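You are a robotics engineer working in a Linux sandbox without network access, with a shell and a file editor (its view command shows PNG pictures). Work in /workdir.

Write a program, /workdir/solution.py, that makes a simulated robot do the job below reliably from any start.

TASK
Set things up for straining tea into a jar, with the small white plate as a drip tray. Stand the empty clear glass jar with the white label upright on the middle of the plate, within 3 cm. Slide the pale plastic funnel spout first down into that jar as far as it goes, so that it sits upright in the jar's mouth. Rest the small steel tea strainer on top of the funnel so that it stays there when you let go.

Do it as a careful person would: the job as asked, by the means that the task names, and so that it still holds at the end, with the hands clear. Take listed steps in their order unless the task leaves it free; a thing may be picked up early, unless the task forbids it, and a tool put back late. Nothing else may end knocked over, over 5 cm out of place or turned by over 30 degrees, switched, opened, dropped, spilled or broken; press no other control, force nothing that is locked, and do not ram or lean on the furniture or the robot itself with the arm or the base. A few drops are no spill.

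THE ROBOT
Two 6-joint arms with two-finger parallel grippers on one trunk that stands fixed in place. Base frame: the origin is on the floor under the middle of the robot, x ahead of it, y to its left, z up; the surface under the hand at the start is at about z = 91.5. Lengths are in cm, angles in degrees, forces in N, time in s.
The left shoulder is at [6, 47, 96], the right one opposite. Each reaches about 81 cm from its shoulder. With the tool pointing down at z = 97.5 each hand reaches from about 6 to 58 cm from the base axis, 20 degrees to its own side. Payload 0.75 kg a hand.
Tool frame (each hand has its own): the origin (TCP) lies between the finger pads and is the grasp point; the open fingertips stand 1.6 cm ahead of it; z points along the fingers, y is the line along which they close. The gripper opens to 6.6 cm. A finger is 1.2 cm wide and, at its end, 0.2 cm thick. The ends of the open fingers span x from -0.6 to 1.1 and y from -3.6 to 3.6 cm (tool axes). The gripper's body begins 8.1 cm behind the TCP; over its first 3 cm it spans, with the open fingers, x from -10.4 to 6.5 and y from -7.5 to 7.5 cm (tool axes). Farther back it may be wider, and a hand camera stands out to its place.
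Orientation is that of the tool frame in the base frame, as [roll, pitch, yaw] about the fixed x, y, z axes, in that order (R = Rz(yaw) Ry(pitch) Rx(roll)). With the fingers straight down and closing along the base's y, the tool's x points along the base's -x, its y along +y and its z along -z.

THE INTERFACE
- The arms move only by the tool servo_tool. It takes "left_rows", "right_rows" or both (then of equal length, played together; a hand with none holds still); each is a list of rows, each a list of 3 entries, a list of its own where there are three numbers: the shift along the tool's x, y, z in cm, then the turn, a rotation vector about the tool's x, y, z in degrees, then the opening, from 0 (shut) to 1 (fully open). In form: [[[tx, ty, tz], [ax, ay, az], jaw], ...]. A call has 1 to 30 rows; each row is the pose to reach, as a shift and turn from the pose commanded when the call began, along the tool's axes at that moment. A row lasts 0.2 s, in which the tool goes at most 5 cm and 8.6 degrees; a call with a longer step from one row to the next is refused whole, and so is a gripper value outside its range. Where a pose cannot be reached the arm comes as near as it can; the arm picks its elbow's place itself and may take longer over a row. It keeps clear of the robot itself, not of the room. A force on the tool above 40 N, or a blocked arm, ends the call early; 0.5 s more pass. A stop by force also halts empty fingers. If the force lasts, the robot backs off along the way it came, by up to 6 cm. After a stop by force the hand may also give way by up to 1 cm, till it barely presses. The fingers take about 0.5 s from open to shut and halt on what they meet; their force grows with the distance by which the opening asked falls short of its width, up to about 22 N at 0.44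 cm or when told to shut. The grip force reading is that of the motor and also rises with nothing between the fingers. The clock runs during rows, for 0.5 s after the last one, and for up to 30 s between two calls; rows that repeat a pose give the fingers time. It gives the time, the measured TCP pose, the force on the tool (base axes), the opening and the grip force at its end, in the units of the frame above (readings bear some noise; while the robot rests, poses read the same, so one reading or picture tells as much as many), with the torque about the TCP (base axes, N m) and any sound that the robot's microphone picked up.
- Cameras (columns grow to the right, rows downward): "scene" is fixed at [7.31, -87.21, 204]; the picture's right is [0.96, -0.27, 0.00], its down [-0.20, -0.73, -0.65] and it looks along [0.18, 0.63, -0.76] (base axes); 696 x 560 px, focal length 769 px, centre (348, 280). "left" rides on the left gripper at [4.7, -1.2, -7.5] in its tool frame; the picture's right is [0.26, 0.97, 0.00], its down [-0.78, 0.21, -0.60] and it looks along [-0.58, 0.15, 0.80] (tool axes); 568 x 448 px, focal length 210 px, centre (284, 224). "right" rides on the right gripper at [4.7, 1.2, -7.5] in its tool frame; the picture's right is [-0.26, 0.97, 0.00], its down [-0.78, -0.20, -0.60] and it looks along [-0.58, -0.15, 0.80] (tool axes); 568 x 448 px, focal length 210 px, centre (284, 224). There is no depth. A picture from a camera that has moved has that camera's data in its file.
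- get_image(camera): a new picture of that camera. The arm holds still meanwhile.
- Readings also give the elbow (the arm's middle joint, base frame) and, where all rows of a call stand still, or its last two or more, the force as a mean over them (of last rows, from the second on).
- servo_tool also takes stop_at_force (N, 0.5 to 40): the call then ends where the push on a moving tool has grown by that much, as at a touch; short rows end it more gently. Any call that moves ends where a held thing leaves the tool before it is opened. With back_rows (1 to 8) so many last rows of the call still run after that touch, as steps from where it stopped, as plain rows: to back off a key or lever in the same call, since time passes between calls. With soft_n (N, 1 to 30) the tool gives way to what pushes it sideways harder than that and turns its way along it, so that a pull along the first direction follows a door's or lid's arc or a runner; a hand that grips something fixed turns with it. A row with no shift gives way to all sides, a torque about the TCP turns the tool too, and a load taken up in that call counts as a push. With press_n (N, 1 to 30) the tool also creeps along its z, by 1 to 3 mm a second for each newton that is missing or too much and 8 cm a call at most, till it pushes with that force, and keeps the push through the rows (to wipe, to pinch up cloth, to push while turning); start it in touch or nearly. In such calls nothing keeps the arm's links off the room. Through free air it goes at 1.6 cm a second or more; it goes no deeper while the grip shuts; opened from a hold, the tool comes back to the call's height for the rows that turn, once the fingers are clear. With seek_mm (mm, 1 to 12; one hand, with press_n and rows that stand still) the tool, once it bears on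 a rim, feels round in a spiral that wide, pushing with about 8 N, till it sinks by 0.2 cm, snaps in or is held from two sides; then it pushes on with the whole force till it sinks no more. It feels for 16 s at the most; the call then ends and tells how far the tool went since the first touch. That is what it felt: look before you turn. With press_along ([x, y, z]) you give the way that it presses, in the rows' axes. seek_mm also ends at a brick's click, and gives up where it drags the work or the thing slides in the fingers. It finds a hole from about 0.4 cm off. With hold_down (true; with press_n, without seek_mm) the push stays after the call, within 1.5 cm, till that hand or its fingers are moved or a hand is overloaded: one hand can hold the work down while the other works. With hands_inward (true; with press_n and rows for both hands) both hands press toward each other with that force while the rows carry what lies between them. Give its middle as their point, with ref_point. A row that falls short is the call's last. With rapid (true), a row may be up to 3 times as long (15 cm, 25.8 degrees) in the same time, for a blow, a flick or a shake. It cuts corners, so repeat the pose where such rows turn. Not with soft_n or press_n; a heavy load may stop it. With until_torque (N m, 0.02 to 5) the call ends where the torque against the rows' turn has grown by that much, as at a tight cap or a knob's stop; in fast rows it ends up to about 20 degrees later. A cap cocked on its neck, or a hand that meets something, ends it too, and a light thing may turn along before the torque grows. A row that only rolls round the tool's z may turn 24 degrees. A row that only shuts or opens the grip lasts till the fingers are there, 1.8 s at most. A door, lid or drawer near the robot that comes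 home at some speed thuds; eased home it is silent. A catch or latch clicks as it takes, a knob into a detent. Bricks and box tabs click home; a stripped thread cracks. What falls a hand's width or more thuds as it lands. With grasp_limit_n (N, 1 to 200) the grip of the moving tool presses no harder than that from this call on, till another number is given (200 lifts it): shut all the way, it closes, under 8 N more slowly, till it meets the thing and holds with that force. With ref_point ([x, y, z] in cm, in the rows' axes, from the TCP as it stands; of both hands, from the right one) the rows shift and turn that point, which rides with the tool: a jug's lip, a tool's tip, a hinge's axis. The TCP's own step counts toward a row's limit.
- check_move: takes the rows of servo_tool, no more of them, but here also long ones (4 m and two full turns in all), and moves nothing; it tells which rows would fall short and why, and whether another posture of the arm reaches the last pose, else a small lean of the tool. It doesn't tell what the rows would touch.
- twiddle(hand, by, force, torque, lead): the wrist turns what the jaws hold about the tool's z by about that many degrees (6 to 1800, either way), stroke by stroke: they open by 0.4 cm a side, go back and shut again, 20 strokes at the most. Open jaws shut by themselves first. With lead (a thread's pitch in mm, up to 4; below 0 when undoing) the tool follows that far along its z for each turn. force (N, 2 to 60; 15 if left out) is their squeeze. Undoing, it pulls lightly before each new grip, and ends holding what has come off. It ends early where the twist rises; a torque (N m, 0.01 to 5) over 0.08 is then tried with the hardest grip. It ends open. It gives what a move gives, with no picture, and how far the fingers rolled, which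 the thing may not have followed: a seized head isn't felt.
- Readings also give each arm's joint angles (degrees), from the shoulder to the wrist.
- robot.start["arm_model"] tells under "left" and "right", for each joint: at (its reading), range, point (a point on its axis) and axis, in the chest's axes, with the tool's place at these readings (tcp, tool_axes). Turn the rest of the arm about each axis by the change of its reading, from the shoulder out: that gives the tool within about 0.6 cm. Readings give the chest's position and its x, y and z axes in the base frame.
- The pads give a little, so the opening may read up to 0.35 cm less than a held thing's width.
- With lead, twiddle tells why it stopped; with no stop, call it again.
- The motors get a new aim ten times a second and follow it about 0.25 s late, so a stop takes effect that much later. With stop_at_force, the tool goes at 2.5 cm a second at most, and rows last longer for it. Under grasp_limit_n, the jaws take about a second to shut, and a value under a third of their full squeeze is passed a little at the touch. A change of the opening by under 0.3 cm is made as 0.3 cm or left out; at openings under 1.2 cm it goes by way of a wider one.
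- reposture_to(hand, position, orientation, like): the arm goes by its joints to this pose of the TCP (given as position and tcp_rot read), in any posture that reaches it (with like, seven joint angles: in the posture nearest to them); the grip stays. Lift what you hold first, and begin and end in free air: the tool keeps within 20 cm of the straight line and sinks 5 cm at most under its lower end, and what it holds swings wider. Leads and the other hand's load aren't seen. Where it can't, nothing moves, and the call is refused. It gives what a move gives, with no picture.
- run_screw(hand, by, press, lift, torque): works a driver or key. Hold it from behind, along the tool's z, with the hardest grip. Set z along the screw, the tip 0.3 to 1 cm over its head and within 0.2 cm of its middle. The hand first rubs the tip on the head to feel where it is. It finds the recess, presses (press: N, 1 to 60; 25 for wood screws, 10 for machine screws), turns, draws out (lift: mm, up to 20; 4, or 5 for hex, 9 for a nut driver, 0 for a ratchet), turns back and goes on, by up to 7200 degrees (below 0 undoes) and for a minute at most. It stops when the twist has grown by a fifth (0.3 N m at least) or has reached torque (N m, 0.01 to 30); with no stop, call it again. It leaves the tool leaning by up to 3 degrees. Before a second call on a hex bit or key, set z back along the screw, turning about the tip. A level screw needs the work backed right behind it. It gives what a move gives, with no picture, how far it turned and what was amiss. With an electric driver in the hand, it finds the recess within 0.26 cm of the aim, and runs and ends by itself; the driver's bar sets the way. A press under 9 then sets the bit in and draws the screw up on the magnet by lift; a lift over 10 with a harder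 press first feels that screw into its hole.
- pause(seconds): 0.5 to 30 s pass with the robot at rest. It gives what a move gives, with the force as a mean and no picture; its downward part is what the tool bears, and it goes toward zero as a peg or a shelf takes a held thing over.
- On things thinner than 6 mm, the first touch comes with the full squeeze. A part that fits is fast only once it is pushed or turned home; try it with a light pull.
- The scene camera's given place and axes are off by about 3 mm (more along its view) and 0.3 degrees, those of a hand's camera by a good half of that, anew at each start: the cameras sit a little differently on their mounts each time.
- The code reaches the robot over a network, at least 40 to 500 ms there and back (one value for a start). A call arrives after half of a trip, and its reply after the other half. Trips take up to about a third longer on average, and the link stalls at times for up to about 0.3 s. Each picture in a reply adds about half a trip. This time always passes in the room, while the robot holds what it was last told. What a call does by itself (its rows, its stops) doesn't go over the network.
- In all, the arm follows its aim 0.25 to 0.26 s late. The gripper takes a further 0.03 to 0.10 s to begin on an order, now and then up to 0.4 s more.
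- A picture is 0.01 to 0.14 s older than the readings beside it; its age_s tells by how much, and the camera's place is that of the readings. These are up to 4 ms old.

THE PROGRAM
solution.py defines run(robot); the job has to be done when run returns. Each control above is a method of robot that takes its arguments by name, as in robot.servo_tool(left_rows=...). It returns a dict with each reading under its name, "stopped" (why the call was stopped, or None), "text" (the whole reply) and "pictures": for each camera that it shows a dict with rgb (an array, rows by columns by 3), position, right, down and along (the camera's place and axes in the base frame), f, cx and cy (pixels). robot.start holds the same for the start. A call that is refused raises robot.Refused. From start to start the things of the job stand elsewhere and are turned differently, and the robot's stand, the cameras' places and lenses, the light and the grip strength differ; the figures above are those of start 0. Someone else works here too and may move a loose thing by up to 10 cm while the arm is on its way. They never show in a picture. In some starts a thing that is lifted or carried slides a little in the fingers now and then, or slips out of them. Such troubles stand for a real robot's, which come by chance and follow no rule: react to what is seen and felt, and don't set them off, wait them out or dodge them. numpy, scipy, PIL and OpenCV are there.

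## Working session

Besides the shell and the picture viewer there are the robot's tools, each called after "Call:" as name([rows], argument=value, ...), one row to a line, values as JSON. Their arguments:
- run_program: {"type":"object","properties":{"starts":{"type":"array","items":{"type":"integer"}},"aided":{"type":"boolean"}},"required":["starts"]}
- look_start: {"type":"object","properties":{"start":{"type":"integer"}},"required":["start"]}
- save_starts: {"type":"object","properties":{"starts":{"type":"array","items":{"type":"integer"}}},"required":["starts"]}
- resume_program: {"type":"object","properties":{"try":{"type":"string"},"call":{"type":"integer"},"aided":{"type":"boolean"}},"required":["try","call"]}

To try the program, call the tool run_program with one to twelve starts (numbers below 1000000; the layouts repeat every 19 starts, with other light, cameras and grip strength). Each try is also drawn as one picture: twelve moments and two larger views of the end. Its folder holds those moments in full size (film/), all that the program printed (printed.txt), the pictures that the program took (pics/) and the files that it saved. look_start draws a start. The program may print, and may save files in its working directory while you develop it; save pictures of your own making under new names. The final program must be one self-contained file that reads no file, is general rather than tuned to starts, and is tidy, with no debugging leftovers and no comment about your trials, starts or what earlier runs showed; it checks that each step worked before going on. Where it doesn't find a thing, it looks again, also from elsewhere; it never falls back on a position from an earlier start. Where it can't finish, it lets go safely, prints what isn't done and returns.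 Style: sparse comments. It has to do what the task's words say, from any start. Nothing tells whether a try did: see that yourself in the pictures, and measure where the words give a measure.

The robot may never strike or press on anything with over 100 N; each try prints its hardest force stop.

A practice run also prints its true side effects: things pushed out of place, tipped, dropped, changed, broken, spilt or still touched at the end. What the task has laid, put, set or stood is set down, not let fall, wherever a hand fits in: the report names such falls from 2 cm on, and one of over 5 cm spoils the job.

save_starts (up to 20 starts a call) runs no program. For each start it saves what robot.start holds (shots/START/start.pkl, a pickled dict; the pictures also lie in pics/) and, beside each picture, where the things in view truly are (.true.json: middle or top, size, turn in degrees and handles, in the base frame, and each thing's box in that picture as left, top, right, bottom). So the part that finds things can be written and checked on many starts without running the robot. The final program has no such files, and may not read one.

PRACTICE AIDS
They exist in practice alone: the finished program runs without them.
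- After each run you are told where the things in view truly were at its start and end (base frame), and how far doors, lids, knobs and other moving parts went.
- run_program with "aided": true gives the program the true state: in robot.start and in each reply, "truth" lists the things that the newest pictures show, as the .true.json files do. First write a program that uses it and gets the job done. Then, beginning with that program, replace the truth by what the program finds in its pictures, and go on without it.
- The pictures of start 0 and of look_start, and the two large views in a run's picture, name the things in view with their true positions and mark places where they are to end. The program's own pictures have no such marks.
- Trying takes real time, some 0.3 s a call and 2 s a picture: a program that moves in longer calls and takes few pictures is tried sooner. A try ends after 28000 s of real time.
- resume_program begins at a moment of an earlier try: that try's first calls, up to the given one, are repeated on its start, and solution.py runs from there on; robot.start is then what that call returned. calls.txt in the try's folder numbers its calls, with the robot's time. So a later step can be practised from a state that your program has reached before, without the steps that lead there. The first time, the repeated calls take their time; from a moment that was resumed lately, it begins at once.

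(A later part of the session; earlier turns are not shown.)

```bash
cd /workdir && cat src/e_things.py
```

```text
PLATE_FLOOR, JAR_HEIGHT, FUNNEL_SEAT, STRAINER_PITCH = 0.6, 11.4, 3.4, -14.5


class Thing:
    """One of the job's things, with its pose as last seen.

    Drums (x, low z, high z, radius) enclose it. Rests are the ways it can lie on the counter, the usual one first,
    each with the headings that look different. Grips give a cost and the tool's pose in the thing's frame.
    Ways give a cost and the poses that lead to its place on the top of another thing.
    """

    symmetry, doubt = 3, (0, 0, 0, 0.35, 0.35, 0.1)

    def __init__(self):
        self.pose, self.home, self.lost, self.laid = None, None, False, 0

    @property
    def askew(self):
        """Degrees by which it leans from its usual rest."""
        return 0 if self.pose is None else np.linalg.norm(swing(self.pose[2, :3], self.rests[0][0][2, :3]))

    @property
    def upset(self):
        return self.lost or self.askew > 6

    @property
    def freedom(self):
        return np.maximum(self.doubt, (2, 2, 2, 0, 0, 0.25)) if self.askew > 6 else np.array(self.doubt)

    def found(self, frame):
        """Of the poses that look alike, keeps the one that is turned least."""
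        if self.pose is None:
            self.pose = self.home = frame
        twins = [frame @ pose(rot=turn(UP * angle)) for angle in range(0, 360, self.symmetry)]
        self.pose, self.lost = max(twins, key=lambda one: (one * self.pose)[:3, :3].sum()), False

    def way_out(self, grip):
        """In the tool's axes: towards the thing's top, in the plane of the fingers."""
        return unit(grip[2, :3] * [1, 0, 1])

    def over(self, grip, by):
        return self.pose @ grip @ pose(by * self.way_out(grip))

    def room(self, balls):
        local = apply(inverse(self.pose), balls[:, :3])
        x, low, high, radius = np.array(self.drums, float).T[:, :, None]
        out = np.array([np.hypot(local[:, 0] - x, local[:, 1]) - radius, np.maximum(low - local[:, 2], local[:, 2] - high)])
        return (np.linalg.norm(np.maximum(out, 0), axis=0) + np.minimum(out.max(axis=0), 0) - balls[:, 3]).min()

    def balls(self, frame):
        points = apply(frame, self.shape.rings[::2, :3])
        return np.c_[points, np.zeros(len(points))]


class Plate(Thing):
    name, shape, drums = "plate", PLATE, [(0, 0, 2, 10)]
    rests = [(pose(UP * COUNTER), [0])]

    @property
    def top(self):
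        return apply(self.pose, PLATE_FLOOR * UP)


class Tumbler(Thing):
    drums = [(0, 0, 9.2, 4)]


class Jar(Thing):
    name, shape, drums = "jar", JAR, [(0, 0, JAR_HEIGHT, 4.7)]
    rests = [(pose(UP * COUNTER), (0, 30, 60)), (pose(UP * (COUNTER + 4.15), turn([0, 90, 0])), range(0, 360, 20))]
    symmetry, doubt = 90, (0, 0, 10, 0.35, 0.35, 0.15)
    jaw, widths = 0.42, (0.15, 1.2)

    @property
    def top(self):
        return apply(self.pose, JAR_HEIGHT * UP)

    def lift(self, top):
        return 3.1 + self.askew / 12

    def grips(self):
        """The neck's wall between the fingers, which point outward as the shoulder below it does."""
        for wall, side, lean in product(range(0, 360, 90), (90, -90), (10, 20, 30, 40, 48, 56)):
            place = 3.4 * heading(wall) + 11.1 * UP - 0.3 * np.sin(np.radians(lean)) * heading(wall + side)
            yield 0.03 * lean + 0.4 * (side < 0), pose(place, turn(15 * heading(wall - 90)) @ tool_rot(wall + side, lean))

    def ways(self, top, arm):
        """It may touch down a little short and aslant, which needs less reach."""
        away = bearing(top - arm.shoulder)
        for yaw, ease in product(range(0, 360, 10), (0, 1)):
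            rot = turn(heading(away - 90) * 4 * ease) @ turn(UP * yaw)
            yield 1.6 * ease, [pose(top + UP * z - 0.5 * ease * heading(away), rot) for z in (2.5, -0.3)]


class Funnel(Thing):
    name, shape, drums = "funnel", FUNNEL, [(0, -3, 0, 4.8), (0, -6, -3, 3), (0, -13.6, -6, 1.2)]
    rests = [(pose(UP * (COUNTER + 14.8)), [0]), (pose(UP * (COUNTER + 4.55), turn([0, 71.6, 0])), range(0, 360, 20))]
    doubt, jaw, widths = (2, 2, 0, 0.35, 0.35, 0.15), 0.5, (0.12, 1.3)

    @property
    def top(self):
        """The middle of the rim, if it stood upright where it is seated."""
        return apply(self.pose, -FUNNEL_SEAT * UP) + FUNNEL_SEAT * UP

    def dips_into(self, mouth):
        tip = apply(self.pose, -13.6 * UP) - mouth
        return self.askew < 35 and tip[2] < -3 and np.linalg.norm(tip[:2]) < 4.2

    def lift(self, top):
        return 2 if self.dips_into(top) else 10

    def grips(self):
        """The rim between the fingers, which point inward as the cone does."""
        for towards, side, lean in product(range(0, 360, 20), (-90, 90), (10, 20, 30) if self.askew < 30 else range(-45, 50, 15)):
            rot = tool_rot(towards, 20, side) @ turn([0, -lean, 0])
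            yield 0.05 * abs(lean) + 0.1 * (side > 0), pose(-4.55 * heading(towards) - 0.45 * UP, rot)

    def ways(self, top, arm):
        """The spout may enter aslant, which needs less reach."""
        axis = heading(bearing(top - arm.shoulder) - 90)
        if self.dips_into(top):
            choices = [(0.4 * slant, ((slant + 2, 5.4), (slant, FUNNEL_SEAT))) for slant in (0, 3, 6, 9)]
        else:
            choices = [(0.02 * slant, ((slant, 15.4), (slant * 0.7, 10), (0, 5.6), (0, FUNNEL_SEAT))) for slant in (0, 10, 20, 30)]
        for yaw, (cost, stages) in product(range(0, 360, 15), choices):
            yield cost, [pose(top, turn(axis * angle)) @ pose(UP * z, turn(UP * yaw)) for angle, z in stages]


class Strainer(Thing):
    name, shape = "strainer", STRAINER
    drums = [(0, -3.6, 0.2, 3.5)] + [(x, -0.3, 0.2, 1.5) for x in (4, -5, -7.5, -10, -12.8)]
    rests = [(pose(UP * (COUNTER + z), turn(angles)), range(0, 360, 45)) for z, angles in ((3.7, [0, STRAINER_PITCH, 0]), (0.1, [180, 0, 0]))]
    symmetry, doubt = 360, (0, 0, 3, 0.35, 0.35, 0.1)
    jaw, widths = 0.7, (1.0, 2.2)

    def lift(self, top):
        return 4

    def grips(self):
        """Across the handle. Upside down it lies flat, and only the very fingertips get at it."""
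        for lean in (10, 20, 30, 40, 50):
            if self.askew < 90:
                yield 0.02 * lean, pose([-7, 0, 0.5], tool_rot(0, lean + STRAINER_PITCH))
            else:
                yield 0.04 * abs(lean - 40), backed(pose([-7, 0, 0], tool_rot(0, 180 - lean, 180)), 1.5)

    def way_out(self, grip):
        return -UP

    def ways(self, top, arm):
        """Level, the basket inside the funnel, the hook and the handle across its rim."""
        for yaw, slant in product(range(0, 360, 10), (0, 10, 20)):
            stages = ((0.3, 5.2, 2 - slant), (0.6, 1.6, 2 - slant / 4), (1, 0.1, 2))
            yield 0.02 * slant, [pose(top + UP * z + forward * heading(yaw), turn(UP * yaw) @ turn([0, pitch, 0]))
                                 for forward, z, pitch in stages]

    def ways_down(self, grip, spots):
        """The tool's poses that lay it right way up. If it has swung in the fingers, the counter turns it back."""
        lean = np.degrees(np.arctan2(grip[0, 2], -grip[2, 2]))
        excess = max(wrap(lean - 100) + 100 - STRAINER_PITCH - 30, 0)
        droop = min(max(excess / 2, excess - 35), 85)
        hinge = apply(grip, 0.5 * UP)
        for spot, turned in product(spots, (0, 20, -20, 180, 160, 200)):
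            yaw = bearing(spot[:3, 0]) + turned
            hook, tools = apply(spot, [-4.7, 0, 0]) + 9.3 * heading(yaw), []
            for done in np.linspace(0, 1, 8):
                frame = pose(hook, turn(UP * yaw) @ turn([0, STRAINER_PITCH + droop * (1 - done), 0])) @ pose([-4.75, 0, 0])
                frame = shifted(frame, UP * (COUNTER - self.balls(frame)[:, 2].min()))
                tools.append(frame @ pose(hinge, turn([0, excess * done, 0])) @ pose(-hinge) @ grip)
            yield frame, tools
```

```bash
cd /workdir && cat src/f_job.py
```

```text
class Mishap(Exception):
    """A step went wrong and may be tried again."""


class Hold:
    """A thing in a hand. The grip is the tool's pose in the thing's frame."""

    def __init__(self, arm, thing, lift):
        self.arm, self.thing, self.origin, self.lift, self.trail = arm, thing, thing.pose, lift, []
        self.note()

    def note(self):
        self.grip = inverse(self.thing.pose) @ self.arm.tool

    def carry(self):
        self.thing.pose = self.arm.tool @ inverse(self.grip)

    @property
    def firm(self):
        return self.arm.opening > self.thing.widths[0]


class Eyes:
    """Takes pictures, all in the scene camera's frame, and finds things in them."""

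    def __init__(self, robot, arms, plate):
        self.robot, self.arms, self.plate = robot, arms, plate
        self.reference = grain(self.scene())[0]

    def scene(self):
        view = View(self.robot.get_image(camera="scene")["pictures"]["scene"])
        for arm in self.arms:
            view.hide_balls(arm.bulk())
        return view

    def hand(self, arm):
        view = View(self.robot.get_image(camera=arm.side)["pictures"][arm.side], arm.read[:3, 3], arm.error)
        view.hide_fingers(arm.side, arm.opening)
        view.sure = locate_camera(view, self.reference, arm.doubt) >= 16
        if view.sure:
            arm.error, arm.checked = view.change, arm.read
        view.correct(arm.error)
        return view

    def hover(self, thing, frames, rest):
        """How far the thing would float over the counter or the plate, for each pose."""
        marks = np.c_[thing.shape.rings[::3, :3], np.ones(len(thing.shape.rings[::3]))].T
        x, y, z = np.moveaxis(frames[:, :3] @ marks, 1, 0)
        if thing is not self.plate and self.plate.pose is not None:
            z = z - np.interp(np.hypot(x - self.plate.pose[0, 3], y - self.plate.pose[1, 3]), (6, 10, 10.1), (PLATE_FLOOR, 2, 0))
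        return z.min(axis=1) - (rest[2] @ marks).min()

    def search(self, thing, views, reach, least=0.4):
        """Looks for the thing within reach of where it was. True if one place stands out."""
        fallen = thing is not self.plate and thing.upset
        near, found = np.array([40, 0]) if thing.pose is None else thing.pose[:2, 3], []
        for rest, headings in thing.rests if fallen else thing.rests[:1]:
            frames = scatter(rest, headings, near, reach)
            frames[:, 2, 3] -= np.concatenate([self.hover(thing, part, rest) for part in np.array_split(frames, 40)])
            for frame, score in peaks(thing.shape, views, frames, (7, 7, 10, 0.5, 0.5, 0.5) if fallen else thing.doubt):
                oddness = [abs(self.hover(thing, frame[None], rest)[0]) / 0.6, np.linalg.norm(swing(frame[2, :3], rest[2, :3])) / 18]
                found.append((frame, score / (1 + (np.maximum(oddness, 1) ** 2 - 1).sum() / 3)))
        if thing.pose is not None:
            freedom = (10, 10, 10, 1, 1, 1) if thing.lost else np.maximum(thing.freedom, (2, 2, 0, 0, 0, 0.3))
            frame, score = refine(thing.shape, views, thing.pose, freedom, hold=0.005)
            found.append((frame, score * (1 if thing.lost else 1.15)))
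        best, score = max(found, key=lambda one: one[1])
        middle = np.r_[thing.shape.middle, 1]
        rival = max([other for frame, other in found if np.linalg.norm((frame - best) @ middle) > 5], default=0)
        if score < least or score < 1.3 * rival:
            return False
        thing.found(best)
        return True

    def follow(self, thing, views, freedom, least):
        """Corrects the thing's pose by a little. False if the views do not show it there."""
        frame, score = refine(thing.shape, views, thing.pose, freedom, hold=0.004)
        if score >= least:
            thing.pose = frame
        return score >= least

    def in_hand(self, hold, views, freedom):
        """Finds how a held thing lies, which may have slid or swung between the fingers."""
        hold.carry()
        thing, about, rng = hold.thing, hold.grip[:3, 3], np.random.default_rng(0)
        frame, score = refine(thing.shape, views, thing.pose, freedom, about=about, hold=0.004)
        swings = np.c_[rng.uniform(-180, 180, (3000, 1)) * hold.arm.tool[:3, 1], rng.normal(0, 0.4, (3000, 3))]
        tries = spread(thing.pose, swings, about)
        start = tries[np.argmax(thing.shape.score(views, tries, 0.2, 2))]
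        swung, better = refine(thing.shape, views, start, (6, 6, 6, 0.5, 0.5, 0.5), about=about, hold=0.004)
        if better > max(1.2 * score + 0.08, 0.18):
            frame, score = swung, better
        if score > 0.1:
            thing.pose = frame
            hold.note()
        return score > 0.1


class Job:
    def __init__(self, robot):
        self.robot = robot
        self.arms = self.left, self.right = Arm(robot, "left"), Arm(robot, "right")
        self.things = self.plate, self.jar, self.funnel, self.strainer = Plate(), Jar(), Funnel(), Strainer()
        self.tumbler, self.back = Tumbler(), 52.0
        self.hold, self.eyes, self.tried, self.way_out = None, None, [], -UP

    def other(self, arm):
        return self.left if arm is self.right else self.right

    def room(self, balls, but=None):
        """Clearance from the counter, the things, and whatever stands behind them."""
        x, _, z, radius = balls.T
        gaps = [(z - radius - COUNTER).min(), (np.maximum(self.back - x, z - COUNTER - 22) - radius).min()]
        known = [thing for thing in (*self.things, self.tumbler) if thing is not but and thing.pose is not None]
        return min(gaps + [thing.room(balls) for thing in known])

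    def move(self, arm, *goals, **options):
        done = arm.go(*goals, **options)
        if self.hold:
            self.hold.arm.sense(arm.reply)
            self.hold.carry()
            if not self.hold.firm:
                raise Mishap(f"the {self.hold.thing.name} slipped")
        if arm.reply["stopped"]:
            raise Mishap(arm.reply["stopped"].split(";")[0])
        if not done and np.linalg.norm((arm.tool - goals[-1])[:3, 3]) > 1.5:
            raise Mishap(f"the {arm.side} arm fell short")

    def travel(self, arm, goal, speed=3.5, within=None):
        """Goes to the goal by the lowest path that is clear and within reach."""
        def room(tool):
            if self.hold and self.hold.arm is arm:
                return self.room(np.vstack([arm.balls(tool), self.hold.thing.balls(tool @ inverse(self.hold.grip))]), self.hold.thing)
            return self.room(arm.balls(tool))

        def raised(tool, level):
            tool = shifted(tool, UP * max(level - tool[2, 3], 0))
            for _ in range(8):
                if arm.slack(tool) < 0.5 and np.linalg.norm(arm.to_wrist(tool)) > 40:
                    tool = shifted(tool, -heading(bearing(arm.to_wrist(tool))))
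            return tool

        def merit(route):
            path = [tool for start, end in zip([arm.tool] + route, route) for tool in arm.between(start, end, 2)]
            return min(min(map(room, path)) - needed, 2 * min(map(arm.slack, path)), 0)

        if not within and alike(arm.tool, goal, 1.5):
            return
        needed = min(2.5, room(arm.tool) - 0.3, room(goal) - 0.3)
        top = max(arm.tool[2, 3], goal[2, 3])
        routes = [[goal]] + [[raised(arm.tool, top + extra), raised(goal, top + extra), goal] for extra in (0, 3, 6, 10, 14)]
        self.move(arm, *max(routes, key=merit), speed=speed, within=within)

    def park(self, arm):
        side = np.sign(arm.shoulder[1])
        self.travel(arm, pose([18, 60 * side, 110], tool_rot(50 * side)), speed=4.5)

    def watch(self, arm, place, around=0, lean=5, far=19):
        """Points the open hand, and so its camera, at a place."""
        def merit(option):
            cost, tool = option
            return min(arm.slack(tool), 1) + min(self.room(arm.balls(tool)), 3) - cost

        towards = bearing(place - arm.shoulder) + around
        options = [(0.02 * more + 0.01 * back, backed(pose(place, tool_rot(towards, lean + more)), far + back))
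                   for more, back in product(range(0, 50, 5), (0, 4, 8, 14))]
        self.travel(arm, max(options, key=merit)[1])

    def watch_stack(self, arm, height=7):
        self.watch(arm, np.r_[self.plate.pose[:2, 3], COUNTER + height], lean=47 - height, far=22)

    def survey(self, things):
        """Looks over the whole counter with all cameras, and again from elsewhere for what is missing."""
        for around, far in ((15, 19), (-20, 26)):
            views, middle = [], np.array([36, 0, COUNTER + 6]) if self.plate.pose is None else apply(self.plate.pose, [0, 0, 6])
            for arm in self.arms:
                self.park(self.other(arm))
                side = np.sign(arm.shoulder[1])
                for x, y in ((-7, 29), (-2, 18), (-5, 6)):
                    self.watch(arm, middle + [x, y * side, 0], around * side, 10, far)
                    views.append(self.eyes.hand(arm))
            self.park(self.right)
            views = [view for view in views if view.sure] + [self.eyes.scene()]
            things = [thing for thing in things if not self.eyes.search(thing, views, 99)]
            if not things:
                return
        raise Mishap(f"the {things[0].name} is nowhere to be seen")

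    def find(self, thing):
        """Looks for the thing near where it was, then everywhere."""
        place, views = apply(thing.pose, thing.shape.middle), []
        if thing.lost:
            place[2] = COUNTER + 5
        arm = min(self.arms, key=lambda arm: np.linalg.norm(place - arm.shoulder))
        self.park(self.other(arm))
        for around in (-30, 25):
            self.watch(arm, place, around)
            views.append(self.eyes.hand(arm))
            if (len(views) > 1 or not thing.upset) and self.eyes.search(thing, views + [self.eyes.scene()], 16, least=0.5):
                return
        thing.lost = True
        self.survey([thing])

    def best_way(self, arm, thing, target, grip, start):
        """The merit and the poses of the best way to the thing's place, for a hand that starts at this pose."""
        def merit(cost, poses):
            turning = np.linalg.norm(turn_of(poses[0][:3, :3] @ grip[:3, :3] @ start[:3, :3].T))
            return min(2, *(arm.slack(frame @ grip) for frame in poses)) - cost - 0.005 * turning

        options = [(merit(cost, poses), poses) for cost, poses in thing.ways(target.top, arm)
                   if arm.slack(poses[-1] @ grip) > -0.5 and (poses[-1] @ grip)[2, 2] < -0.4]
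        return max(options, key=lambda option: option[0], default=(-9, None))

    def best_grip(self, thing, target):
        """The arm and the grip that serve both to take the thing and to put it in its place."""
        options = []
        for arm, (cost, grip) in product(self.arms, thing.grips()):
            tool, arm.jaw = thing.pose @ grip, thing.jaw
            near = thing.over(grip, 4)
            slack = min(*map(arm.slack, (tool, near, shifted(tool, UP * thing.lift(target.top)))), 2)
            room = min(self.room(arm.balls(each)[2:], thing) for each in (tool, near))
            arm.jaw = 1
            if slack > 0 and room > 0:
                options.append((slack + min(room, 2) - cost - 0.5 * sum(alike(tool, old, 1) for old in self.tried), arm, grip))
        best = -np.inf, None, None
        for merit, arm, grip in sorted(options, key=lambda option: -option[0]):
            if merit + 2 > best[0]:
                onward, way = self.best_way(arm, thing, target, grip, thing.pose @ grip)
                if (way or thing is self.strainer) and merit + onward > best[0]:
                    best = merit + onward, arm, grip
        if best[1] is None:
            raise Mishap(f"the {thing.name} is out of reach")
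        return best[1:]

    def confirm(self, arm, thing, grip):
        """Checks from close by that the thing is still there, and makes its pose fit this hand's view."""
        was, view = thing.pose, self.eyes.hand(arm)
        self.eyes.search(thing, [view, self.eyes.scene()], 12, least=0.25)
        moved = np.linalg.norm((thing.pose - was) @ grip[:, 3]) > 1.5
        if moved or not self.eyes.follow(thing, [view], thing.freedom * [0, 0, 0, 1, 1, 1], 0.08):
            raise Mishap(f"the {thing.name} is not where it was")

    def take(self, thing, target):
        arm, grip = self.best_grip(thing, target)
        self.tried.append(thing.pose @ grip)
        self.park(self.other(arm))
        self.travel(arm, arm.short_of(thing.over(grip, 4), 5))
        self.confirm(arm, thing, grip)
        arm.jaw, self.way_out = thing.jaw, thing.way_out(grip)
        for _ in range(3):
            self.move(arm, thing.over(grip, 4.2), speed=2, within=0.3)
            self.confirm(arm, thing, grip)
            if np.linalg.norm((arm.tool - thing.over(grip, 4.2))[:3, 3]) < 0.8:
                break
        goal = thing.pose @ grip
        self.move(arm, thing.over(grip, 3.2), goal, speed=1, touching=True)
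        if np.linalg.norm((arm.tool - goal)[:3, 3]) > 1.2:
            raise Mishap(f"the fingers met the {thing.name} too soon")
        arm.base = arm.read
        self.move(arm, goal, speed=1, within=0.25)
        arm.grip(0)
        if not thing.widths[0] < arm.opening < thing.widths[1]:
            raise Mishap(f"the fingers missed the {thing.name}")
        self.hold = Hold(arm, thing, thing.lift(target.top))
        self.move(arm, shifted(arm.tool, UP * self.hold.lift), speed=1.2, within=0.6)
        self.eyes.in_hand(self.hold, [self.eyes.hand(arm)], (5, 5, 5, 0.3, 0.3, 0.3))

    def check_hold(self):
        """Looks at the held thing with all cameras, and gives their views."""
        hold = self.hold
        own = self.eyes.hand(hold.arm)
        seen = self.eyes.in_hand(hold, [own], (5, 5, 5, 0.3, 0.3, 0.3))
        views = [own] + [view for view in (self.eyes.hand(self.other(hold.arm)), self.eyes.scene()) if view.sure]
        if not self.eyes.in_hand(hold, views, (2, 2, 2, 0.5, 0.5, 0.3)) and not seen:
            raise Mishap(f"the {hold.thing.name} cannot be made out in the fingers")
        return views

    def way_to(self, target):
        hold = self.hold
        way = self.best_way(hold.arm, hold.thing, target, hold.grip, hold.arm.tool)[1]
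        if way is None:
            raise Mishap(f"the {hold.thing.name} needs a new grip")
        return way

    def come_over(self, target):
        """Brings the held thing to the start of its way. False if it or the target has moved meanwhile."""
        was, goal = target.pose, self.way_to(target)[0]
        self.travel(self.hold.arm, goal @ self.hold.grip, speed=1.3, within=0.3)
        views = self.check_hold()
        if not self.eyes.follow(target, views, target.freedom, 0.25) and not self.eyes.search(target, views, 14):
            raise Mishap(f"the {target.name} is not where it was")
        return apart(target.pose, was) < 1.5 and self.hold.thing.shape.gap(self.hold.thing.pose, goal) < 2

    def enter(self, target):
        """Follows the way up to its last stage. False if the thing has shifted in the fingers."""
        hold, way = self.hold, self.way_to(target)[:-1]
        if len(way) == 1:
            return True
        hold.trail = [frame @ hold.grip for frame in way]
        self.move(hold.arm, *hold.trail, speed=0.9, within=0.25)
        self.eyes.follow(target, self.check_hold(), target.freedom, 0.25)
        return hold.thing.shape.gap(hold.thing.pose, way[-1]) < 3.3

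    def back_out(self):
        hold = self.hold
        above, hold.trail = [tool for tool in hold.trail if tool[2, 3] > hold.arm.tool[2, 3] + 0.5], []
        if above:
            self.move(hold.arm, *above[::-1], speed=0.9)

    def put(self, target):
        """Takes the held thing to its place on the target, checking at each stage, and lets go."""
        hold, arm = self.hold, self.hold.arm
        self.way_to(target)
        self.watch_stack(self.other(arm), 12 if target is self.funnel else 7)
        for _ in range(5):
            if self.come_over(target) and self.enter(target):
                break
            self.back_out()
        else:
            raise Mishap(f"the {hold.thing.name} does not come over the {target.name}")
        near, down = (frame @ hold.grip for frame in self.way_to(target)[-2:])
        self.move(arm, near, down, speed=0.5, touching=True)
        if hold.thing is not self.jar and (arm.tool - down)[2, 3] > 0.2:
            arm.base = arm.read
            self.move(arm, down, speed=0.5)
        hold.thing.laid += 1
        self.release(arm)

    def release(self, arm):
        arm.grip(self.hold.thing.jaw if self.hold else max(arm.jaw, 0.5))
        self.hold = None
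        arm.go(arm.short_of(arm.tool @ pose(4.5 * self.way_out), 1), speed=1.2)
        arm.jaw = 1

    def put_back(self, hold):
        """Sets the held thing down where it came from."""
        def merit(option):
            frame, tools = option
            room = self.room(hold.thing.balls(shifted(frame, UP * 1.5)), hold.thing)
            return min(1, *map(arm.slack, tools)) + min(room, 1) - 0.02 * apart(frame, hold.thing.home)

        self.back_out()
        arm, tools, lift = hold.arm, [hold.origin @ hold.grip], hold.lift
        if hold.thing is self.strainer:
            tools, lift = max(hold.thing.ways_down(hold.grip, (hold.thing.home, hold.origin)), key=merit)[1], 2
        self.travel(arm, shifted(tools[0], UP * lift), speed=1.3, within=0.3)
        self.move(arm, *tools, speed=0.6, touching=True)

    def let_go(self):
        """Frees the fingers without dropping anything."""
        if self.hold:
            if self.hold.firm:
                with suppress(Mishap):
                    self.put_back(self.hold)
            self.hold.thing.lost = True
        for arm in self.arms:
            if arm.jaw < 1:
                self.release(arm)

    def steps(self):
        """Each a thing, what it goes on, whether it is there, and the words for it if not."""
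        def on(thing, target, off, height, margin):
            known = all(each.pose is not None and not each.lost for each in (thing, target))
            return known and apart(thing.pose, target.pose) < off and abs((thing.pose - target.pose)[2, 3] - height) < margin

        standing = on(self.jar, self.plate, 2.4, PLATE_FLOOR, 1.5) and tilt(self.jar.pose) < 9
        seated = on(self.funnel, self.jar, 1.5, JAR_HEIGHT + FUNNEL_SEAT, 1.2)
        resting = on(self.strainer, self.funnel, 2.5, 0, 2) and tilt(self.strainer.pose) < 25
        straight = seated and tilt(self.funnel.pose) < np.clip(3 + 1.5 * (self.funnel.laid + self.strainer.laid), 6, 10)
        return [(self.jar, self.plate, standing, "the jar does not stand on the middle of the plate"),
                (self.funnel, self.jar, straight or seated and resting, "the funnel does not sit upright in the jar"),
                (self.strainer, self.funnel, resting and straight, "the strainer does not rest on the upright funnel")]

    def progress(self):
        """The number of steps that are done, in their order."""
        return [*(done for _, _, done, _ in self.steps()), False].index(False)

    def review(self):
        """Looks at the stack from both sides, and elsewhere for what is missing from it."""
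        for arm in self.arms:
            self.watch_stack(arm)
        views = [view for view in (*map(self.eyes.hand, self.arms), self.eyes.scene()) if view.sure]
        stack = self.things[:self.progress() + 1]
        for thing in stack:
            thing.lost = not self.eyes.follow(thing, views, np.maximum(thing.doubt, (3, 3, 0, 0.4, 0.4, 0.3)), 0.25)
        for thing in stack:
            if thing.lost:
                self.find(thing)

    def advance(self):
        """Does the first step that is not done."""
        step = self.progress()
        thing, target, _, _ = self.steps()[step]
        if target.lost:
            self.find(target)
        self.find(thing)
        if self.progress() == step:
            if any(done for _, _, done, _ in self.steps()[step + 1:]):
                raise Mishap(f"the {thing.name} cannot be moved under its load")
            self.take(thing, target)
            self.put(target)

    def work(self):
        for arm in self.arms:
            self.park(arm)
        self.eyes = Eyes(self.robot, self.arms, self.plate)
        self.eyes.search(self.plate, [self.eyes.scene()], 99, least=0.25)
        self.survey(self.things)
        self.tumbler.pose = pose(np.r_[self.funnel.pose[:2, 3], COUNTER])
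        self.back = max(thing.pose[0, 3] for thing in self.things) + 11
        troubles = []
        for _ in range(14):
            try:
                if self.progress():
                    self.review()
                if self.progress() == 3:
                    return
                self.advance()
            except Mishap as mishap:
                troubles.append(str(mishap))
                if troubles[-4:] == troubles[-1:] * 4:
                    raise
                print(f"Trying again: {mishap}.")
                self.let_go()


def run(robot):
    job = Job(robot)
    try:
        job.work()
    except (Mishap, robot.Refused) as trouble:
        print(f"Stopping: {trouble}.")
    with suppress(Mishap, robot.Refused):
        job.let_go()
        for arm in job.arms:
            job.park(arm)
    for _, _, done, words in job.steps():
        if not done:
            print(f"Not done: {words}.")
```

```bash
cd /workdir && cat t_b2.py t_sum.py src/x_log.py src/x_rec.py src/x_drop.py; ls runs
```

```text
import pickle, glob, numpy as np, re, sys, os
np.set_printoptions(precision=2,suppress=True,linewidth=200)
def num(s): return np.array([float(x) for x in s.split()])
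rows=[]
for run in sys.argv[1:]:
    if not os.path.exists(run+'/log.pkl'): continue
    L=pickle.load(open(run+'/log.pkl','rb'))
    def T(i):
        o={}
        for n,k,r in L[:i+1]:
            for t in r.get('truth',[]):
                if 'centre' in t: o[t['name']]=t
        return o
    hold=False
    for line in open(run+'/log.txt'):
        if (q:=re.match(r'  in_hand True .* strainer \[(.*?)\] yaw (\S+) up \[(.*?)\] ask \d+ \| d \[(.*?)\]',line)): yaw=np.radians(float(q[2])); ds=num(q[4]); hold=True
        if (q:=re.match(r'  follow True .* funnel \[(.*?)\] yaw (\S+) up \[(.*?)\] ask \d+ \| d \[(.*?)\]',line)):
            up=np.radians(num(q[3])); df=num(q[4])+np.r_[up*3.4,0]
        if (q:=re.match(r'go (\d+) .*err \[(.*?)\]',line)): err=num(q[2]); last=int(q[1])
        if line.startswith('GRIP') and hold and ' 0.7 ' in line:
            hold=False; t=T(last); e=T(last+2); h=np.array([np.cos(yaw),np.sin(yaw),0])
            def fw(t):
                s=t['tea strainer']; a=np.radians(s['yaw']); g=np.array([np.cos(a),np.sin(a)]); return (np.array(s['centre'][:2])+4.88*g-t['glass jar']['centre'][:2])@g, s['centre'][2], s['tilt'], t['funnel']['tilt']
            a,b=fw(t),fw(e)
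            if a[1]>108 or a[1]<105: continue
            jar=np.array(t['glass jar']['centre']); fu=np.array(t['funnel']['centre'])
            print(f"{run[5:]:14s} arm f {err@h:5.2f} z {err[2]:5.2f} | perc f {(df-ds)@h:5.2f} z {(df-ds)[2]:5.2f} | true f {a[0]:.2f} z {a[1]} st {a[2]} ft {a[3]} -> f {b[0]:.2f} z {b[1]} st {b[2]} ft {b[3]}")
            rows.append([err@h,err[2],(df-ds)@h,(df-ds)[2],*a])
rows=np.array(rows); print(rows.mean(0),rows.std(0))
import sys,glob,re
for run in sorted(glob.glob('runs/'+sys.argv[1]+'_*')):
    try: T=open(run+'/log.txt').read().split('\n')
    except: print(run,'no log'); continue
    jt=[int(m.group(1)) for l in T if (m:=re.search(r'jar \[.*tilt (\d+)',l)) and ('follow' in l or 'search' in l)]
    print(run, 'maxjar',max(jt,default=0), [l[13:60] for l in T if 'MISHAP' in l], 'F',sum('search False' in l or 'follow False' in l or 'in_hand False' in l for l in T), 'grips',[l.split()[4] for l in T if l.startswith('GRIP') and l.split()[3]=='0'])


import time as _time
_NAMES = {'plate': 'side plate', 'jar': 'glass jar', 'funnel': 'funnel', 'strainer': 'tea strainer'}
_TR, _REC = {}, [None]
def _truths():
    for n, k, r in _REC[0].log[_truths.at:]:
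        for t in r.get('truth', []):
            if 'centre' in t: _TR[t['name']] = t
    _truths.at = len(_REC[0].log)
_truths.at = 0
def _vs(th):
    if th.pose is None: return 'none'
    _truths(); t = _TR.get(_NAMES[th.name]); X = th.pose
    c = apply(X, {'plate': [0, 0, 1], 'jar': [0, 0, 5.7], 'funnel': [0, 0, -6.8], 'strainer': [-4.88, 0, -.08]}[th.name])
    s = f"{th.name} {X[:3,3]} yaw {bearing(X[:3,0]):.0f} up {np.degrees(X[:2,2]).round(0)} ask {th.askew:.0f}"
    if t: s += f" | d {c - t['centre']} yaw {t['yaw']} tilt {t['tilt']}"
    return s
def _wrap(cls, name, after):
    f = getattr(cls, name)
    def g(self, *a, **k):
        t0 = _time.process_time()
        try: r = f(self, *a, **k)
        except Mishap as e:
            if not getattr(e, 'said', 0): say('!! MISHAP in', name, e); e.said = 1
            raise
        after(self, r, _time.process_time() - t0, *a, **k); return r
    setattr(cls, name, g)
_refine, _locate, _S = refine, locate_camera, []
def refine(shape, views, frame, *a, **k):
    r = _refine(shape, views, frame, *a, **k); _S.append((round(float(r[1]), 2), np.array([shape.support(v, r[0][None], .1)[0] for v in views]))); return r
def locate_camera(view, *a):
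    view.agree = _locate(view, *a); return view.agree
def _n(): return len(_REC[0].log) - 1
def _search(s, r, dt, th, views, *a, **k):
    b = sorted(_S, key=lambda x: -x[0]); _S.clear(); say(f'  search {r}', [x[0] for x in b[:6]], b[0][1], _vs(th), f'{dt:.0f}s')
def _follow(s, r, dt, th, views, *a, **k):
    say(f'  follow {r}', *_S[-1], _vs(th)); _S.clear()
def _inhand(s, r, dt, hold, views, *a):
    say(f'  in_hand {r}', *_S[-2], _S[-1][0], _vs(hold.thing)); _S.clear()
_wrap(Eyes, 'in_hand', _inhand); _wrap(Eyes, 'search', _search); _wrap(Eyes, 'follow', _follow)
_wrap(Eyes, 'hand', lambda s, r, dt, arm: say(f'  pic {_n()} {arm.side} {r.agree}', arm.error))
def _go(arm, r, dt, *g, **k):
    rp = arm.reply; s = arm.side
    say(f"go {_n()} {s} t{rp['time']} n{len(g)}", arm.tool[:3, 3], 'err', arm.tool[:3, 3] - g[-1][:3, 3], f'slack {arm.slack(g[-1]):.1f}', 'F', np.round(rp[s + '_ft_force']), 'o', arm.opening, rp['stopped'] or '', rp.get('sound') or '')
_wrap(Arm, 'go', _go)
_wrap(Arm, 'grip', lambda arm, r, dt, jaw, **k: say('GRIP', _n(), arm.side, jaw, arm.opening, arm.reply[arm.side + '_grip_force']))
_wrap(Job, 'best_grip', lambda s, r, dt, th, *a, **k: say('PLAN', th.name, r[0].side, r[1][:3, 3], 'z', (th.pose @ r[1])[:3, 2], f'{dt:.0f}s'))
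for _m in ('move', 'confirm', 'take', 'put', 'find', 'check_hold', 'come_over', 'enter', 'review', 'advance', 'put_back'): _wrap(Job, _m, lambda *a, **k: None)
_run = run
def run(robot):
    robot = _REC[0] = Rec(robot)
    try: _run(robot)
    finally:
        robot.save(); _truths()
        for n in _NAMES.values():
            if n in _TR: say('END', n, _TR[n]['centre'], _TR[n]['tilt'])
        if _TR: print('tilts', [_TR[n]['tilt'] for n in _NAMES.values() if n in _TR])


import pickle
class Rec:
    def __init__(self, robot):
        self._r = robot; self.start = robot.start; self.Refused = robot.Refused; self.log = [('start', {}, robot.start)]
    def __getattr__(self, n):
        f = getattr(self._r, n)
        def g(**k):
            r = f(**k); self.log.append((n, k, r)); return r
        return g
    def save(self):
        out = []
        for n, k, r in self.log:
            r = dict(r); r['pictures'] = {c: {a: b for a, b in p.items() if a != 'rgb'} for c, p in r.get('pictures', {}).items()}
            out.append((n, k, r))
        pickle.dump(out, open('log.pkl', 'wb'))
def truth(r, name):
    for t in r['truth']:
        if t['name'] == name and 'centre' in t: return t
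def rep(tag, arm, goal=None):
    r = arm.reply; s = arm.side
    e = '' if goal is None else f"err {np.round(arm.tool[:3,3]-goal[:3,3],2)} {np.round(turn_of(arm.tool[:3,:3]@goal[:3,:3].T),1)} slack {arm.slack(goal):.1f}"
    say(tag, s, r['time'], r[s+'_position'], e, 'F', r[s+'_ft_force'], 'open', r[s+'_opening'], r[s+'_grip_force'], r['stopped'], [ (k,v) for k,v in r.items() if 'sound' in k or 'hear' in k])

_LOG = []
def say(*a):
    _LOG.append(' '.join(str(x) for x in a)); open('log.txt', 'w').write('\n'.join(_LOG) + '\n')
np.set_printoptions(precision=2, suppress=True, linewidth=200)


import os as _os
_START = int(_os.getcwd().rsplit('start', 1)[1]) if 'start' in _os.path.basename(_os.getcwd()) else 0
_SC, _FR = _START // 1000, (_START % 1000) // 100
_JOB, _FIRED = [None], []
_init = Job.__init__
def _i(self, robot): _init(self, robot); _JOB[0] = self
Job.__init__ = _i
if _SC == 1:
    _ways = Strainer.ways
    def _w(self, top, arm):
        for c, w in _ways(self, top, arm):
            yield c, (w if self.laid else w[:2] + [w[2] @ pose([-0.75, 0, 0.25])])
    Strainer.ways = _w
_play = Arm.play
def _p(self, path, touching=False, **k):
    j = _JOB[0]; h = j and j.hold
    name = {2: 'jar', 3: 'funnel', 4: 'strainer'}.get(_SC)
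    if h and h.arm is self and h.thing.name == name and not _FIRED and np.linalg.norm((path[-1] - self.tool)[:2, 3]) > 7:
        _FIRED.append(1)
        d = np.array([np.linalg.norm((p - path[0])[:2, 3]) for p in path]); n = max(int(np.argmax(d >= d[-1] * _FR / 9 - 1e-6)), 1)
        _play(self, path[:n + 1]); say('DROP', name, _FR, self.tool[:3, 3])
        self.jaw = .6; _play(self, [self.tool] * 3); self.jaw = 0; _play(self, [self.tool] * 4)
        return False
    return _play(self, path, touching, **k)
Arm.play = _p
002_start0
003_start0
003_start13
004_start2
005_start2
006_start0
007_start0
008_start0
008_start2
009_start1
009_start2
009_start3
009_start4
009_start5
009_start6
009_start7
009_start8
009_start9
010_start1
011_start1
012_start0
012_start10
012_start11
012_start2
013_start12
013_start13
013_start14
013_start3
013_start4
013_start5
013_start6
013_start7
013_start8
013_start9
014_start10
014_start12
014_start15
014_start3
014_start4
014_start7
015_start16
015_start17
015_start18
015_start20
015_start21
015_start29
016_start22
016_start23
016_start24
016_start25
016_start26
016_start27
016_start35
017_start1000
017_start1001
017_start2400
017_start2601
017_start3303
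017_start3604
017_start4605
018_start1001
018_start28
018_start30
018_start31
018_start32
018_start3604
018_start4605
```

```bash
cd /workdir && python3 t_b2.py 014 015 016 017 018 2>&1 | tail -60
```

```text
/workdir/t_b2.py:29: RuntimeWarning: Mean of empty slice.
  rows=np.array(rows); print(rows.mean(0),rows.std(0))
numpy/_core/_methods.py:144: RuntimeWarning: invalid value encountered in scalar divide
  ret = ret.dtype.type(ret / rcount)
numpy/_core/_methods.py:222: RuntimeWarning: Degrees of freedom <= 0 for slice
  ret = _var(a, axis=axis, dtype=dtype, out=out, ddof=ddof,
numpy/_core/_methods.py:180: RuntimeWarning: invalid value encountered in divide
  arrmean = um.true_divide(arrmean, div, out=arrmean,
numpy/_core/_methods.py:214: RuntimeWarning: invalid value encountered in scalar divide
  ret = ret.dtype.type(ret / rcount)
nan nan
```

```bash
cd /workdir && python3 t_b2.py runs/01[2-8]* 2>&1 | tail -60
```

```text
014_start10    arm f  0.09 z  0.15 | perc f  0.24 z  0.03 | true f 1.13 z 106.7 st 16 ft 2 -> f 0.98 z 106.5 st 14 ft 1
014_start12    arm f  0.14 z  0.07 | perc f  0.10 z  0.32 | true f 0.92 z 107.2 st 19 ft 2 -> f 0.80 z 106.4 st 12 ft 2
014_start15    arm f  0.12 z  0.17 | perc f  0.17 z -0.16 | true f 1.12 z 106.7 st 16 ft 2 -> f 0.60 z 106.3 st 10 ft 4
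014_start3     arm f  0.05 z -0.21 | perc f  0.50 z -0.21 | true f 1.02 z 106.4 st 12 ft 2 -> f 0.93 z 106.4 st 11 ft 3
014_start4     arm f  0.01 z  0.11 | perc f -0.01 z -0.02 | true f 0.76 z 106.8 st 17 ft 3 -> f 0.62 z 106.7 st 15 ft 2
014_start7     arm f  0.02 z  0.17 | perc f  0.27 z  0.19 | true f 1.13 z 106.8 st 18 ft 4 -> f 0.77 z 106.4 st 11 ft 2
015_start17    arm f -0.17 z  0.52 | perc f  0.48 z  0.04 | true f 1.21 z 107.2 st 15 ft 3 -> f 0.64 z 106.2 st 9 ft 5
015_start18    arm f  0.00 z -0.05 | perc f  0.16 z -0.08 | true f 0.91 z 106.6 st 14 ft 0 -> f 0.76 z 106.3 st 11 ft 3
015_start20    arm f -0.01 z  0.17 | perc f -0.04 z  0.10 | true f 0.80 z 106.9 st 18 ft 4 -> f 0.80 z 106.8 st 18 ft 4
015_start21    arm f -0.20 z -0.75 | perc f  0.27 z  0.48 | true f 0.94 z 106.5 st 14 ft 0 -> f 0.92 z 106.4 st 13 ft 1
015_start29    arm f -0.00 z  0.10 | perc f  0.26 z  0.16 | true f 0.91 z 106.7 st 17 ft 3 -> f 0.91 z 106.7 st 17 ft 3
016_start22    arm f  0.09 z  0.18 | perc f  0.12 z -0.14 | true f 1.02 z 106.7 st 16 ft 2 -> f 1.02 z 106.7 st 16 ft 2
016_start23    arm f -0.10 z  0.04 | perc f  0.51 z -0.07 | true f 1.27 z 106.8 st 13 ft 5 -> f 0.97 z 106.7 st 17 ft 4
016_start24    arm f -0.02 z  0.15 | perc f  0.49 z  0.38 | true f 1.32 z 107.0 st 21 ft 7 -> f 1.04 z 106.6 st 16 ft 2
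016_start25    arm f  0.01 z  0.10 | perc f  0.17 z  0.14 | true f 0.98 z 106.8 st 17 ft 2 -> f 0.92 z 106.7 st 16 ft 2
016_start26    arm f -0.08 z  0.00 | perc f  0.15 z  0.29 | true f 0.59 z 106.7 st 16 ft 2 -> f 0.35 z 105.8 st 5 ft 9
016_start27    arm f -0.03 z  0.13 | perc f  0.46 z  0.14 | true f 1.24 z 106.8 st 16 ft 4 -> f 1.02 z 106.7 st 16 ft 2
016_start35    arm f -0.00 z  0.17 | perc f -0.16 z  0.14 | true f 0.85 z 106.8 st 18 ft 4 -> f 0.61 z 106.5 st 13 ft 2
017_start1000  arm f  0.15 z -0.09 | perc f  0.05 z  0.75 | true f 0.55 z 107.6 st 22 ft 2 -> f 0.02 z 106.0 st 7 ft 7
017_start1000  arm f  0.12 z -0.49 | perc f  0.07 z  0.44 | true f 1.43 z 106.7 st 12 ft 4 -> f -0.44 z 105.9 st 10 ft 9
017_start1000  arm f -0.00 z  0.17 | perc f  0.01 z  0.39 | true f 1.57 z 107.2 st 16 ft 7 -> f 0.86 z 106.6 st 15 ft 3
017_start2400  arm f -0.08 z  0.17 | perc f  0.21 z  0.04 | true f 1.13 z 106.7 st 15 ft 2 -> f 0.92 z 106.6 st 14 ft 1
017_start2601  arm f  0.12 z -0.24 | perc f  0.46 z  0.18 | true f 1.34 z 106.8 st 14 ft 0 -> f 0.37 z 106.2 st 10 ft 5
017_start3303  arm f -0.15 z  0.04 | perc f  0.43 z -0.14 | true f 1.23 z 106.7 st 14 ft 2 -> f 0.80 z 106.5 st 14 ft 3
018_start1001  arm f -0.08 z -0.04 | perc f  0.06 z  0.08 | true f 0.29 z 106.9 st 16 ft 3 -> f -0.47 z 105.6 st 7 ft 12
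018_start1001  arm f -0.02 z  0.06 | perc f -0.49 z  0.38 | true f 1.35 z 107.1 st 16 ft 5 -> f -0.31 z 105.7 st 8 ft 11
018_start1001  arm f  0.05 z  0.13 | perc f -0.16 z  0.57 | true f 1.55 z 107.4 st 16 ft 4 -> f 0.64 z 106.2 st 11 ft 7
018_start28    arm f  0.14 z  0.16 | perc f  0.03 z  0.45 | true f 1.38 z 107.1 st 15 ft 2 -> f 0.09 z 105.8 st 5 ft 10
018_start30    arm f -0.24 z  0.09 | perc f  0.58 z  0.59 | true f 1.10 z 107.1 st 19 ft 4 -> f 0.82 z 106.5 st 13 ft 1
018_start31    arm f -0.08 z -0.02 | perc f  0.28 z  0.32 | true f 1.12 z 107.0 st 18 ft 2 -> f 0.85 z 106.5 st 12 ft 1
018_start32    arm f -0.00 z  0.10 | perc f  0.45 z  0.36 | true f 1.45 z 107.0 st 16 ft 6 -> f 0.83 z 106.6 st 15 ft 2
018_start3604  arm f -0.06 z  0.35 | perc f -0.00 z  0.43 | true f 1.31 z 107.3 st 16 ft 6 -> f -0.30 z 105.7 st 4 ft 10
018_start3604  arm f  0.06 z -0.56 | perc f  0.06 z  0.24 | true f 1.26 z 106.5 st 11 ft 3 -> f -0.04 z 106.0 st 8 ft 6
018_start4605  arm f  0.03 z  0.25 | perc f  0.38 z  0.06 | true f 1.14 z 106.9 st 15 ft 3 -> f 0.69 z 106.4 st 12 ft 2
[ -0.     0.04   0.19   0.2    1.1  106.89  16.     3.12] [0.1  0.24 0.23 0.23 0.28 0.26 2.33 1.74]
```

```bash
cd /workdir && grep -n "GRIP\|PLAN\|MISHAP" runs/018_start28/log.txt | head -40; grep -n "GRIP" runs/018_start3604/log.txt; sed -n 1,3p runs/018_start28/calls.txt; cat t_calls.py
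```

```text
25:PLAN jar left [-0.15 -3.4  11.1 ] z [ 0.48 -0.26 -0.84] 0s
29:!! MISHAP in confirm the jar is not where it was
33:PLAN jar left [-0.15 -3.4  11.1 ] z [ 0.5  -0.25 -0.83] 0s
44:GRIP 39 left 0 0.5 32.9
56:GRIP 50 left 0.42 2.73 0.1
67:PLAN funnel right [-4.28 -1.56 -0.45] z [ 0.25  0.29 -0.92] 0s
78:GRIP 70 right 0 0.4 33.1
96:GRIP 83 right 0.5 3.34 0.1
108:PLAN strainer left [-7.   0.   0.5] z [-0.08 -0.65 -0.76] 0s
119:GRIP 101 left 0 1.64 32.9
137:GRIP 117 left 0.7 4.62 0.1
153:PLAN strainer left [-7.   0.   0.5] z [-0.   -0.56 -0.83] 0s
165:GRIP 140 left 0 1.6 32.9
167:!! MISHAP in move the strainer slipped
168:GRIP 142 left 0.7 4.6 0.0
182:!! MISHAP in best_grip the funnel is out of reach
195:!! MISHAP in best_grip the funnel is out of reach
208:!! MISHAP in best_grip the funnel is out of reach
221:!! MISHAP in best_grip the funnel is out of reach
36:GRIP 33 left 0 0.52 26.5
48:GRIP 43 left 0.42 2.81 0.1
70:GRIP 61 right 0 0.37 26.7
78:GRIP 68 right 0.5 3.29 0.0
102:GRIP 90 right 0 0.44 26.9
132:GRIP 118 right 0.5 3.33 0.0
171:GRIP 149 left 0 1.48 26.7
190:GRIP 166 left 0.7 4.59 0.1
217:GRIP 189 left 0 1.52 26.9
235:GRIP 202 left 0.7 4.62 0.0
1 3.1 s servo_tool
2 5.8 s servo_tool
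3 6.0 s get_image
import pickle, sys, numpy as np
from scipy.spatial.transform import Rotation as R
np.set_printoptions(precision=2, suppress=True, linewidth=200)
L=pickle.load(open(sys.argv[1]+'/log.pkl','rb')); a,b=int(sys.argv[2]),int(sys.argv[3])
for i in range(a,b+1):
    n,k,r=L[i]
    if n!='servo_tool': print(i,n,k); continue
    s='left' if 'left_rows' in k else 'right'; rows=k[s+'_rows']
    p=[x[2] for x in L[:i] if s+'_position' in x[2]][-1]
    Rm=R.from_euler('xyz',p[s+'_tcp_rot'],degrees=True).as_matrix()
    cmd=Rm@np.array(rows[-1][0]); got=np.array(r[s+'_position'])-p[s+'_position']
    print(i,s,len(rows),'cmd',cmd,'got',got,'pos',r[s+'_position'],'J',r[s+'_joint angles'],'F',r[s+'_ft_force'], r['text'][:0])
```

```bash
cd /workdir && sed -n 120,140p runs/018_start28/log.txt; cat > solution.py <<'EOF'
import numpy as np
def show(tag, r):
    T = {t['name']: t for t in r['truth'] if 'centre' in t}
    s, j, f = T.get('tea strainer'), T.get('glass jar'), T.get('funnel')
    a = np.radians(s['yaw']); g = np.array([np.cos(a), np.sin(a)])
    print(tag, 'f %.2f' % ((np.array(s['centre'][:2]) + 4.88 * g - j['centre'][:2]) @ g), 'z', s['centre'][2], 'st', s['tilt'], 'ft', f['tilt'], 'open', r['left_opening'], r['left_grip_force'])
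def run(robot):
    still = lambda jaw, n: [[[0, 0, 0], [0, 0, 0], jaw]] * n
    look = lambda tag: show(tag, robot.get_image(camera='scene'))
    look('start')
    robot.servo_tool(left_rows=still(0, 8), grasp_limit_n=1); look('soft')
    robot.servo_tool(left_rows=still(0, 8)); look('soft2')
    robot.servo_tool(left_rows=still(0.7, 3)); look('open')
    robot.pause(seconds=2); look('later')
EOF
```

```text
go 102 left t227.4 n1 [35.07 27.61 97.12] err [-0.07 -0.03  0.06] slack 6.5 F [  1.  -2. -10.] o 1.64  
  pic 103 left 29 [-1.17  1.79  1.17  0.01 -0.16  0.34]
  in_hand True 0.23 [0.23] 0.23 strainer [34.26 20.72 98.63] yaw -97 up [-3. 14.] ask 5 | d [-0.25 -0.09  0.  ] yaw -96.0 tilt 2
go 104 right t234.5 n1 [ 33.02 -10.68 120.36] err [-0.16 -0.18 -0.66] slack 5.8 F [ -9. -14. -12.] o 6.59  
go 107 left t243.2 n3 [ 39.58   6.11 110.85] err [ 0.22 -0.25 -1.25] slack 2.9 F [ 17. -18.  10.] o 1.62  
  pic 108 left 40 [-0.64  2.02  0.65 -0.11  0.13 -0.01]
  in_hand True 0.24 [0.24] 0.24 strainer [ 40.77  -0.78 109.57] yaw -80 up [-4. -6.] ask 21 | d [-0.06 -0.38 -0.25] yaw -81.0 tilt 18
  pic 109 right 130 [ 3.22  2.29  2.31 -0.41 -0.46  0.62]
  in_hand True 0.33 [ 0.23  0.1  -0.  ] 0.33 strainer [ 40.78  -0.52 109.81] yaw -80 up [-4. -5.] ask 19 | d [-0.07 -0.12 -0.24] yaw -81.0 tilt 18
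  follow True 1.01 [0.34 0.57 0.1 ] funnel [ 40.76  -0.2  106.33] yaw 0 up [ 1. -0.] ask 1 | d [-0.11 -0.18 -0.07] yaw -101.0 tilt 1
go 112 left t253.5 n2 [ 39.51   6.08 108.48] err [-0.02 -0.08  0.08] slack 3.9 F [ 16. -14.   6.] o 1.62  
  pic 113 left 38 [-0.67  2.06  0.59 -0.12  0.15 -0.02]
  in_hand True 0.26 [0.26] 0.26 strainer [ 40.71  -0.9  108.08] yaw -80 up [-1. -2.] ask 17 | d [-0.12 -0.19 -0.21] yaw -82.0 tilt 18
  pic 114 right 131 [ 3.2   2.27  2.3  -0.42 -0.46  0.62]
  in_hand True 0.35 [0.25 0.1  0.  ] 0.35 strainer [ 40.65  -0.92 108.06] yaw -81 up [ 4. -2.] ask 18 | d [-0.15 -0.21 -0.28] yaw -82.0 tilt 18
  follow True 0.86 [ 0.23  0.63 -0.  ] funnel [ 40.61  -0.39 106.56] yaw 0 up [-0. -2.] ask 2 | d [-0.18 -0.13  0.17] yaw -101.0 tilt 1
go 116 left t262.3 n2 [ 39.4    5.6  107.13] err [-0.16 -0.17  0.16] slack 5.2 F [11. -9.  7.] o 1.62  
GRIP 117 left 0.7 4.62 0.1
go 118 left t265.5 n1 [ 39.51   8.17 112.21] err [ 0.01 -0.03  0.26] slack 4.0 F [-1. -2. -9.] o 4.62  
go 119 left t267.9 n1 [ 31.93  11.26 115.06] err [-0.44  0.23  0.21] slack 9.5 F [ 10. -12.   9.] o 6.59  
go 120 right t269.2 n1 [ 32.43 -11.78 114.45] err [ 0.16 -0.06 -0.41] slack 10.0 F [ 9. 14.  8.] o 6.59  
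```

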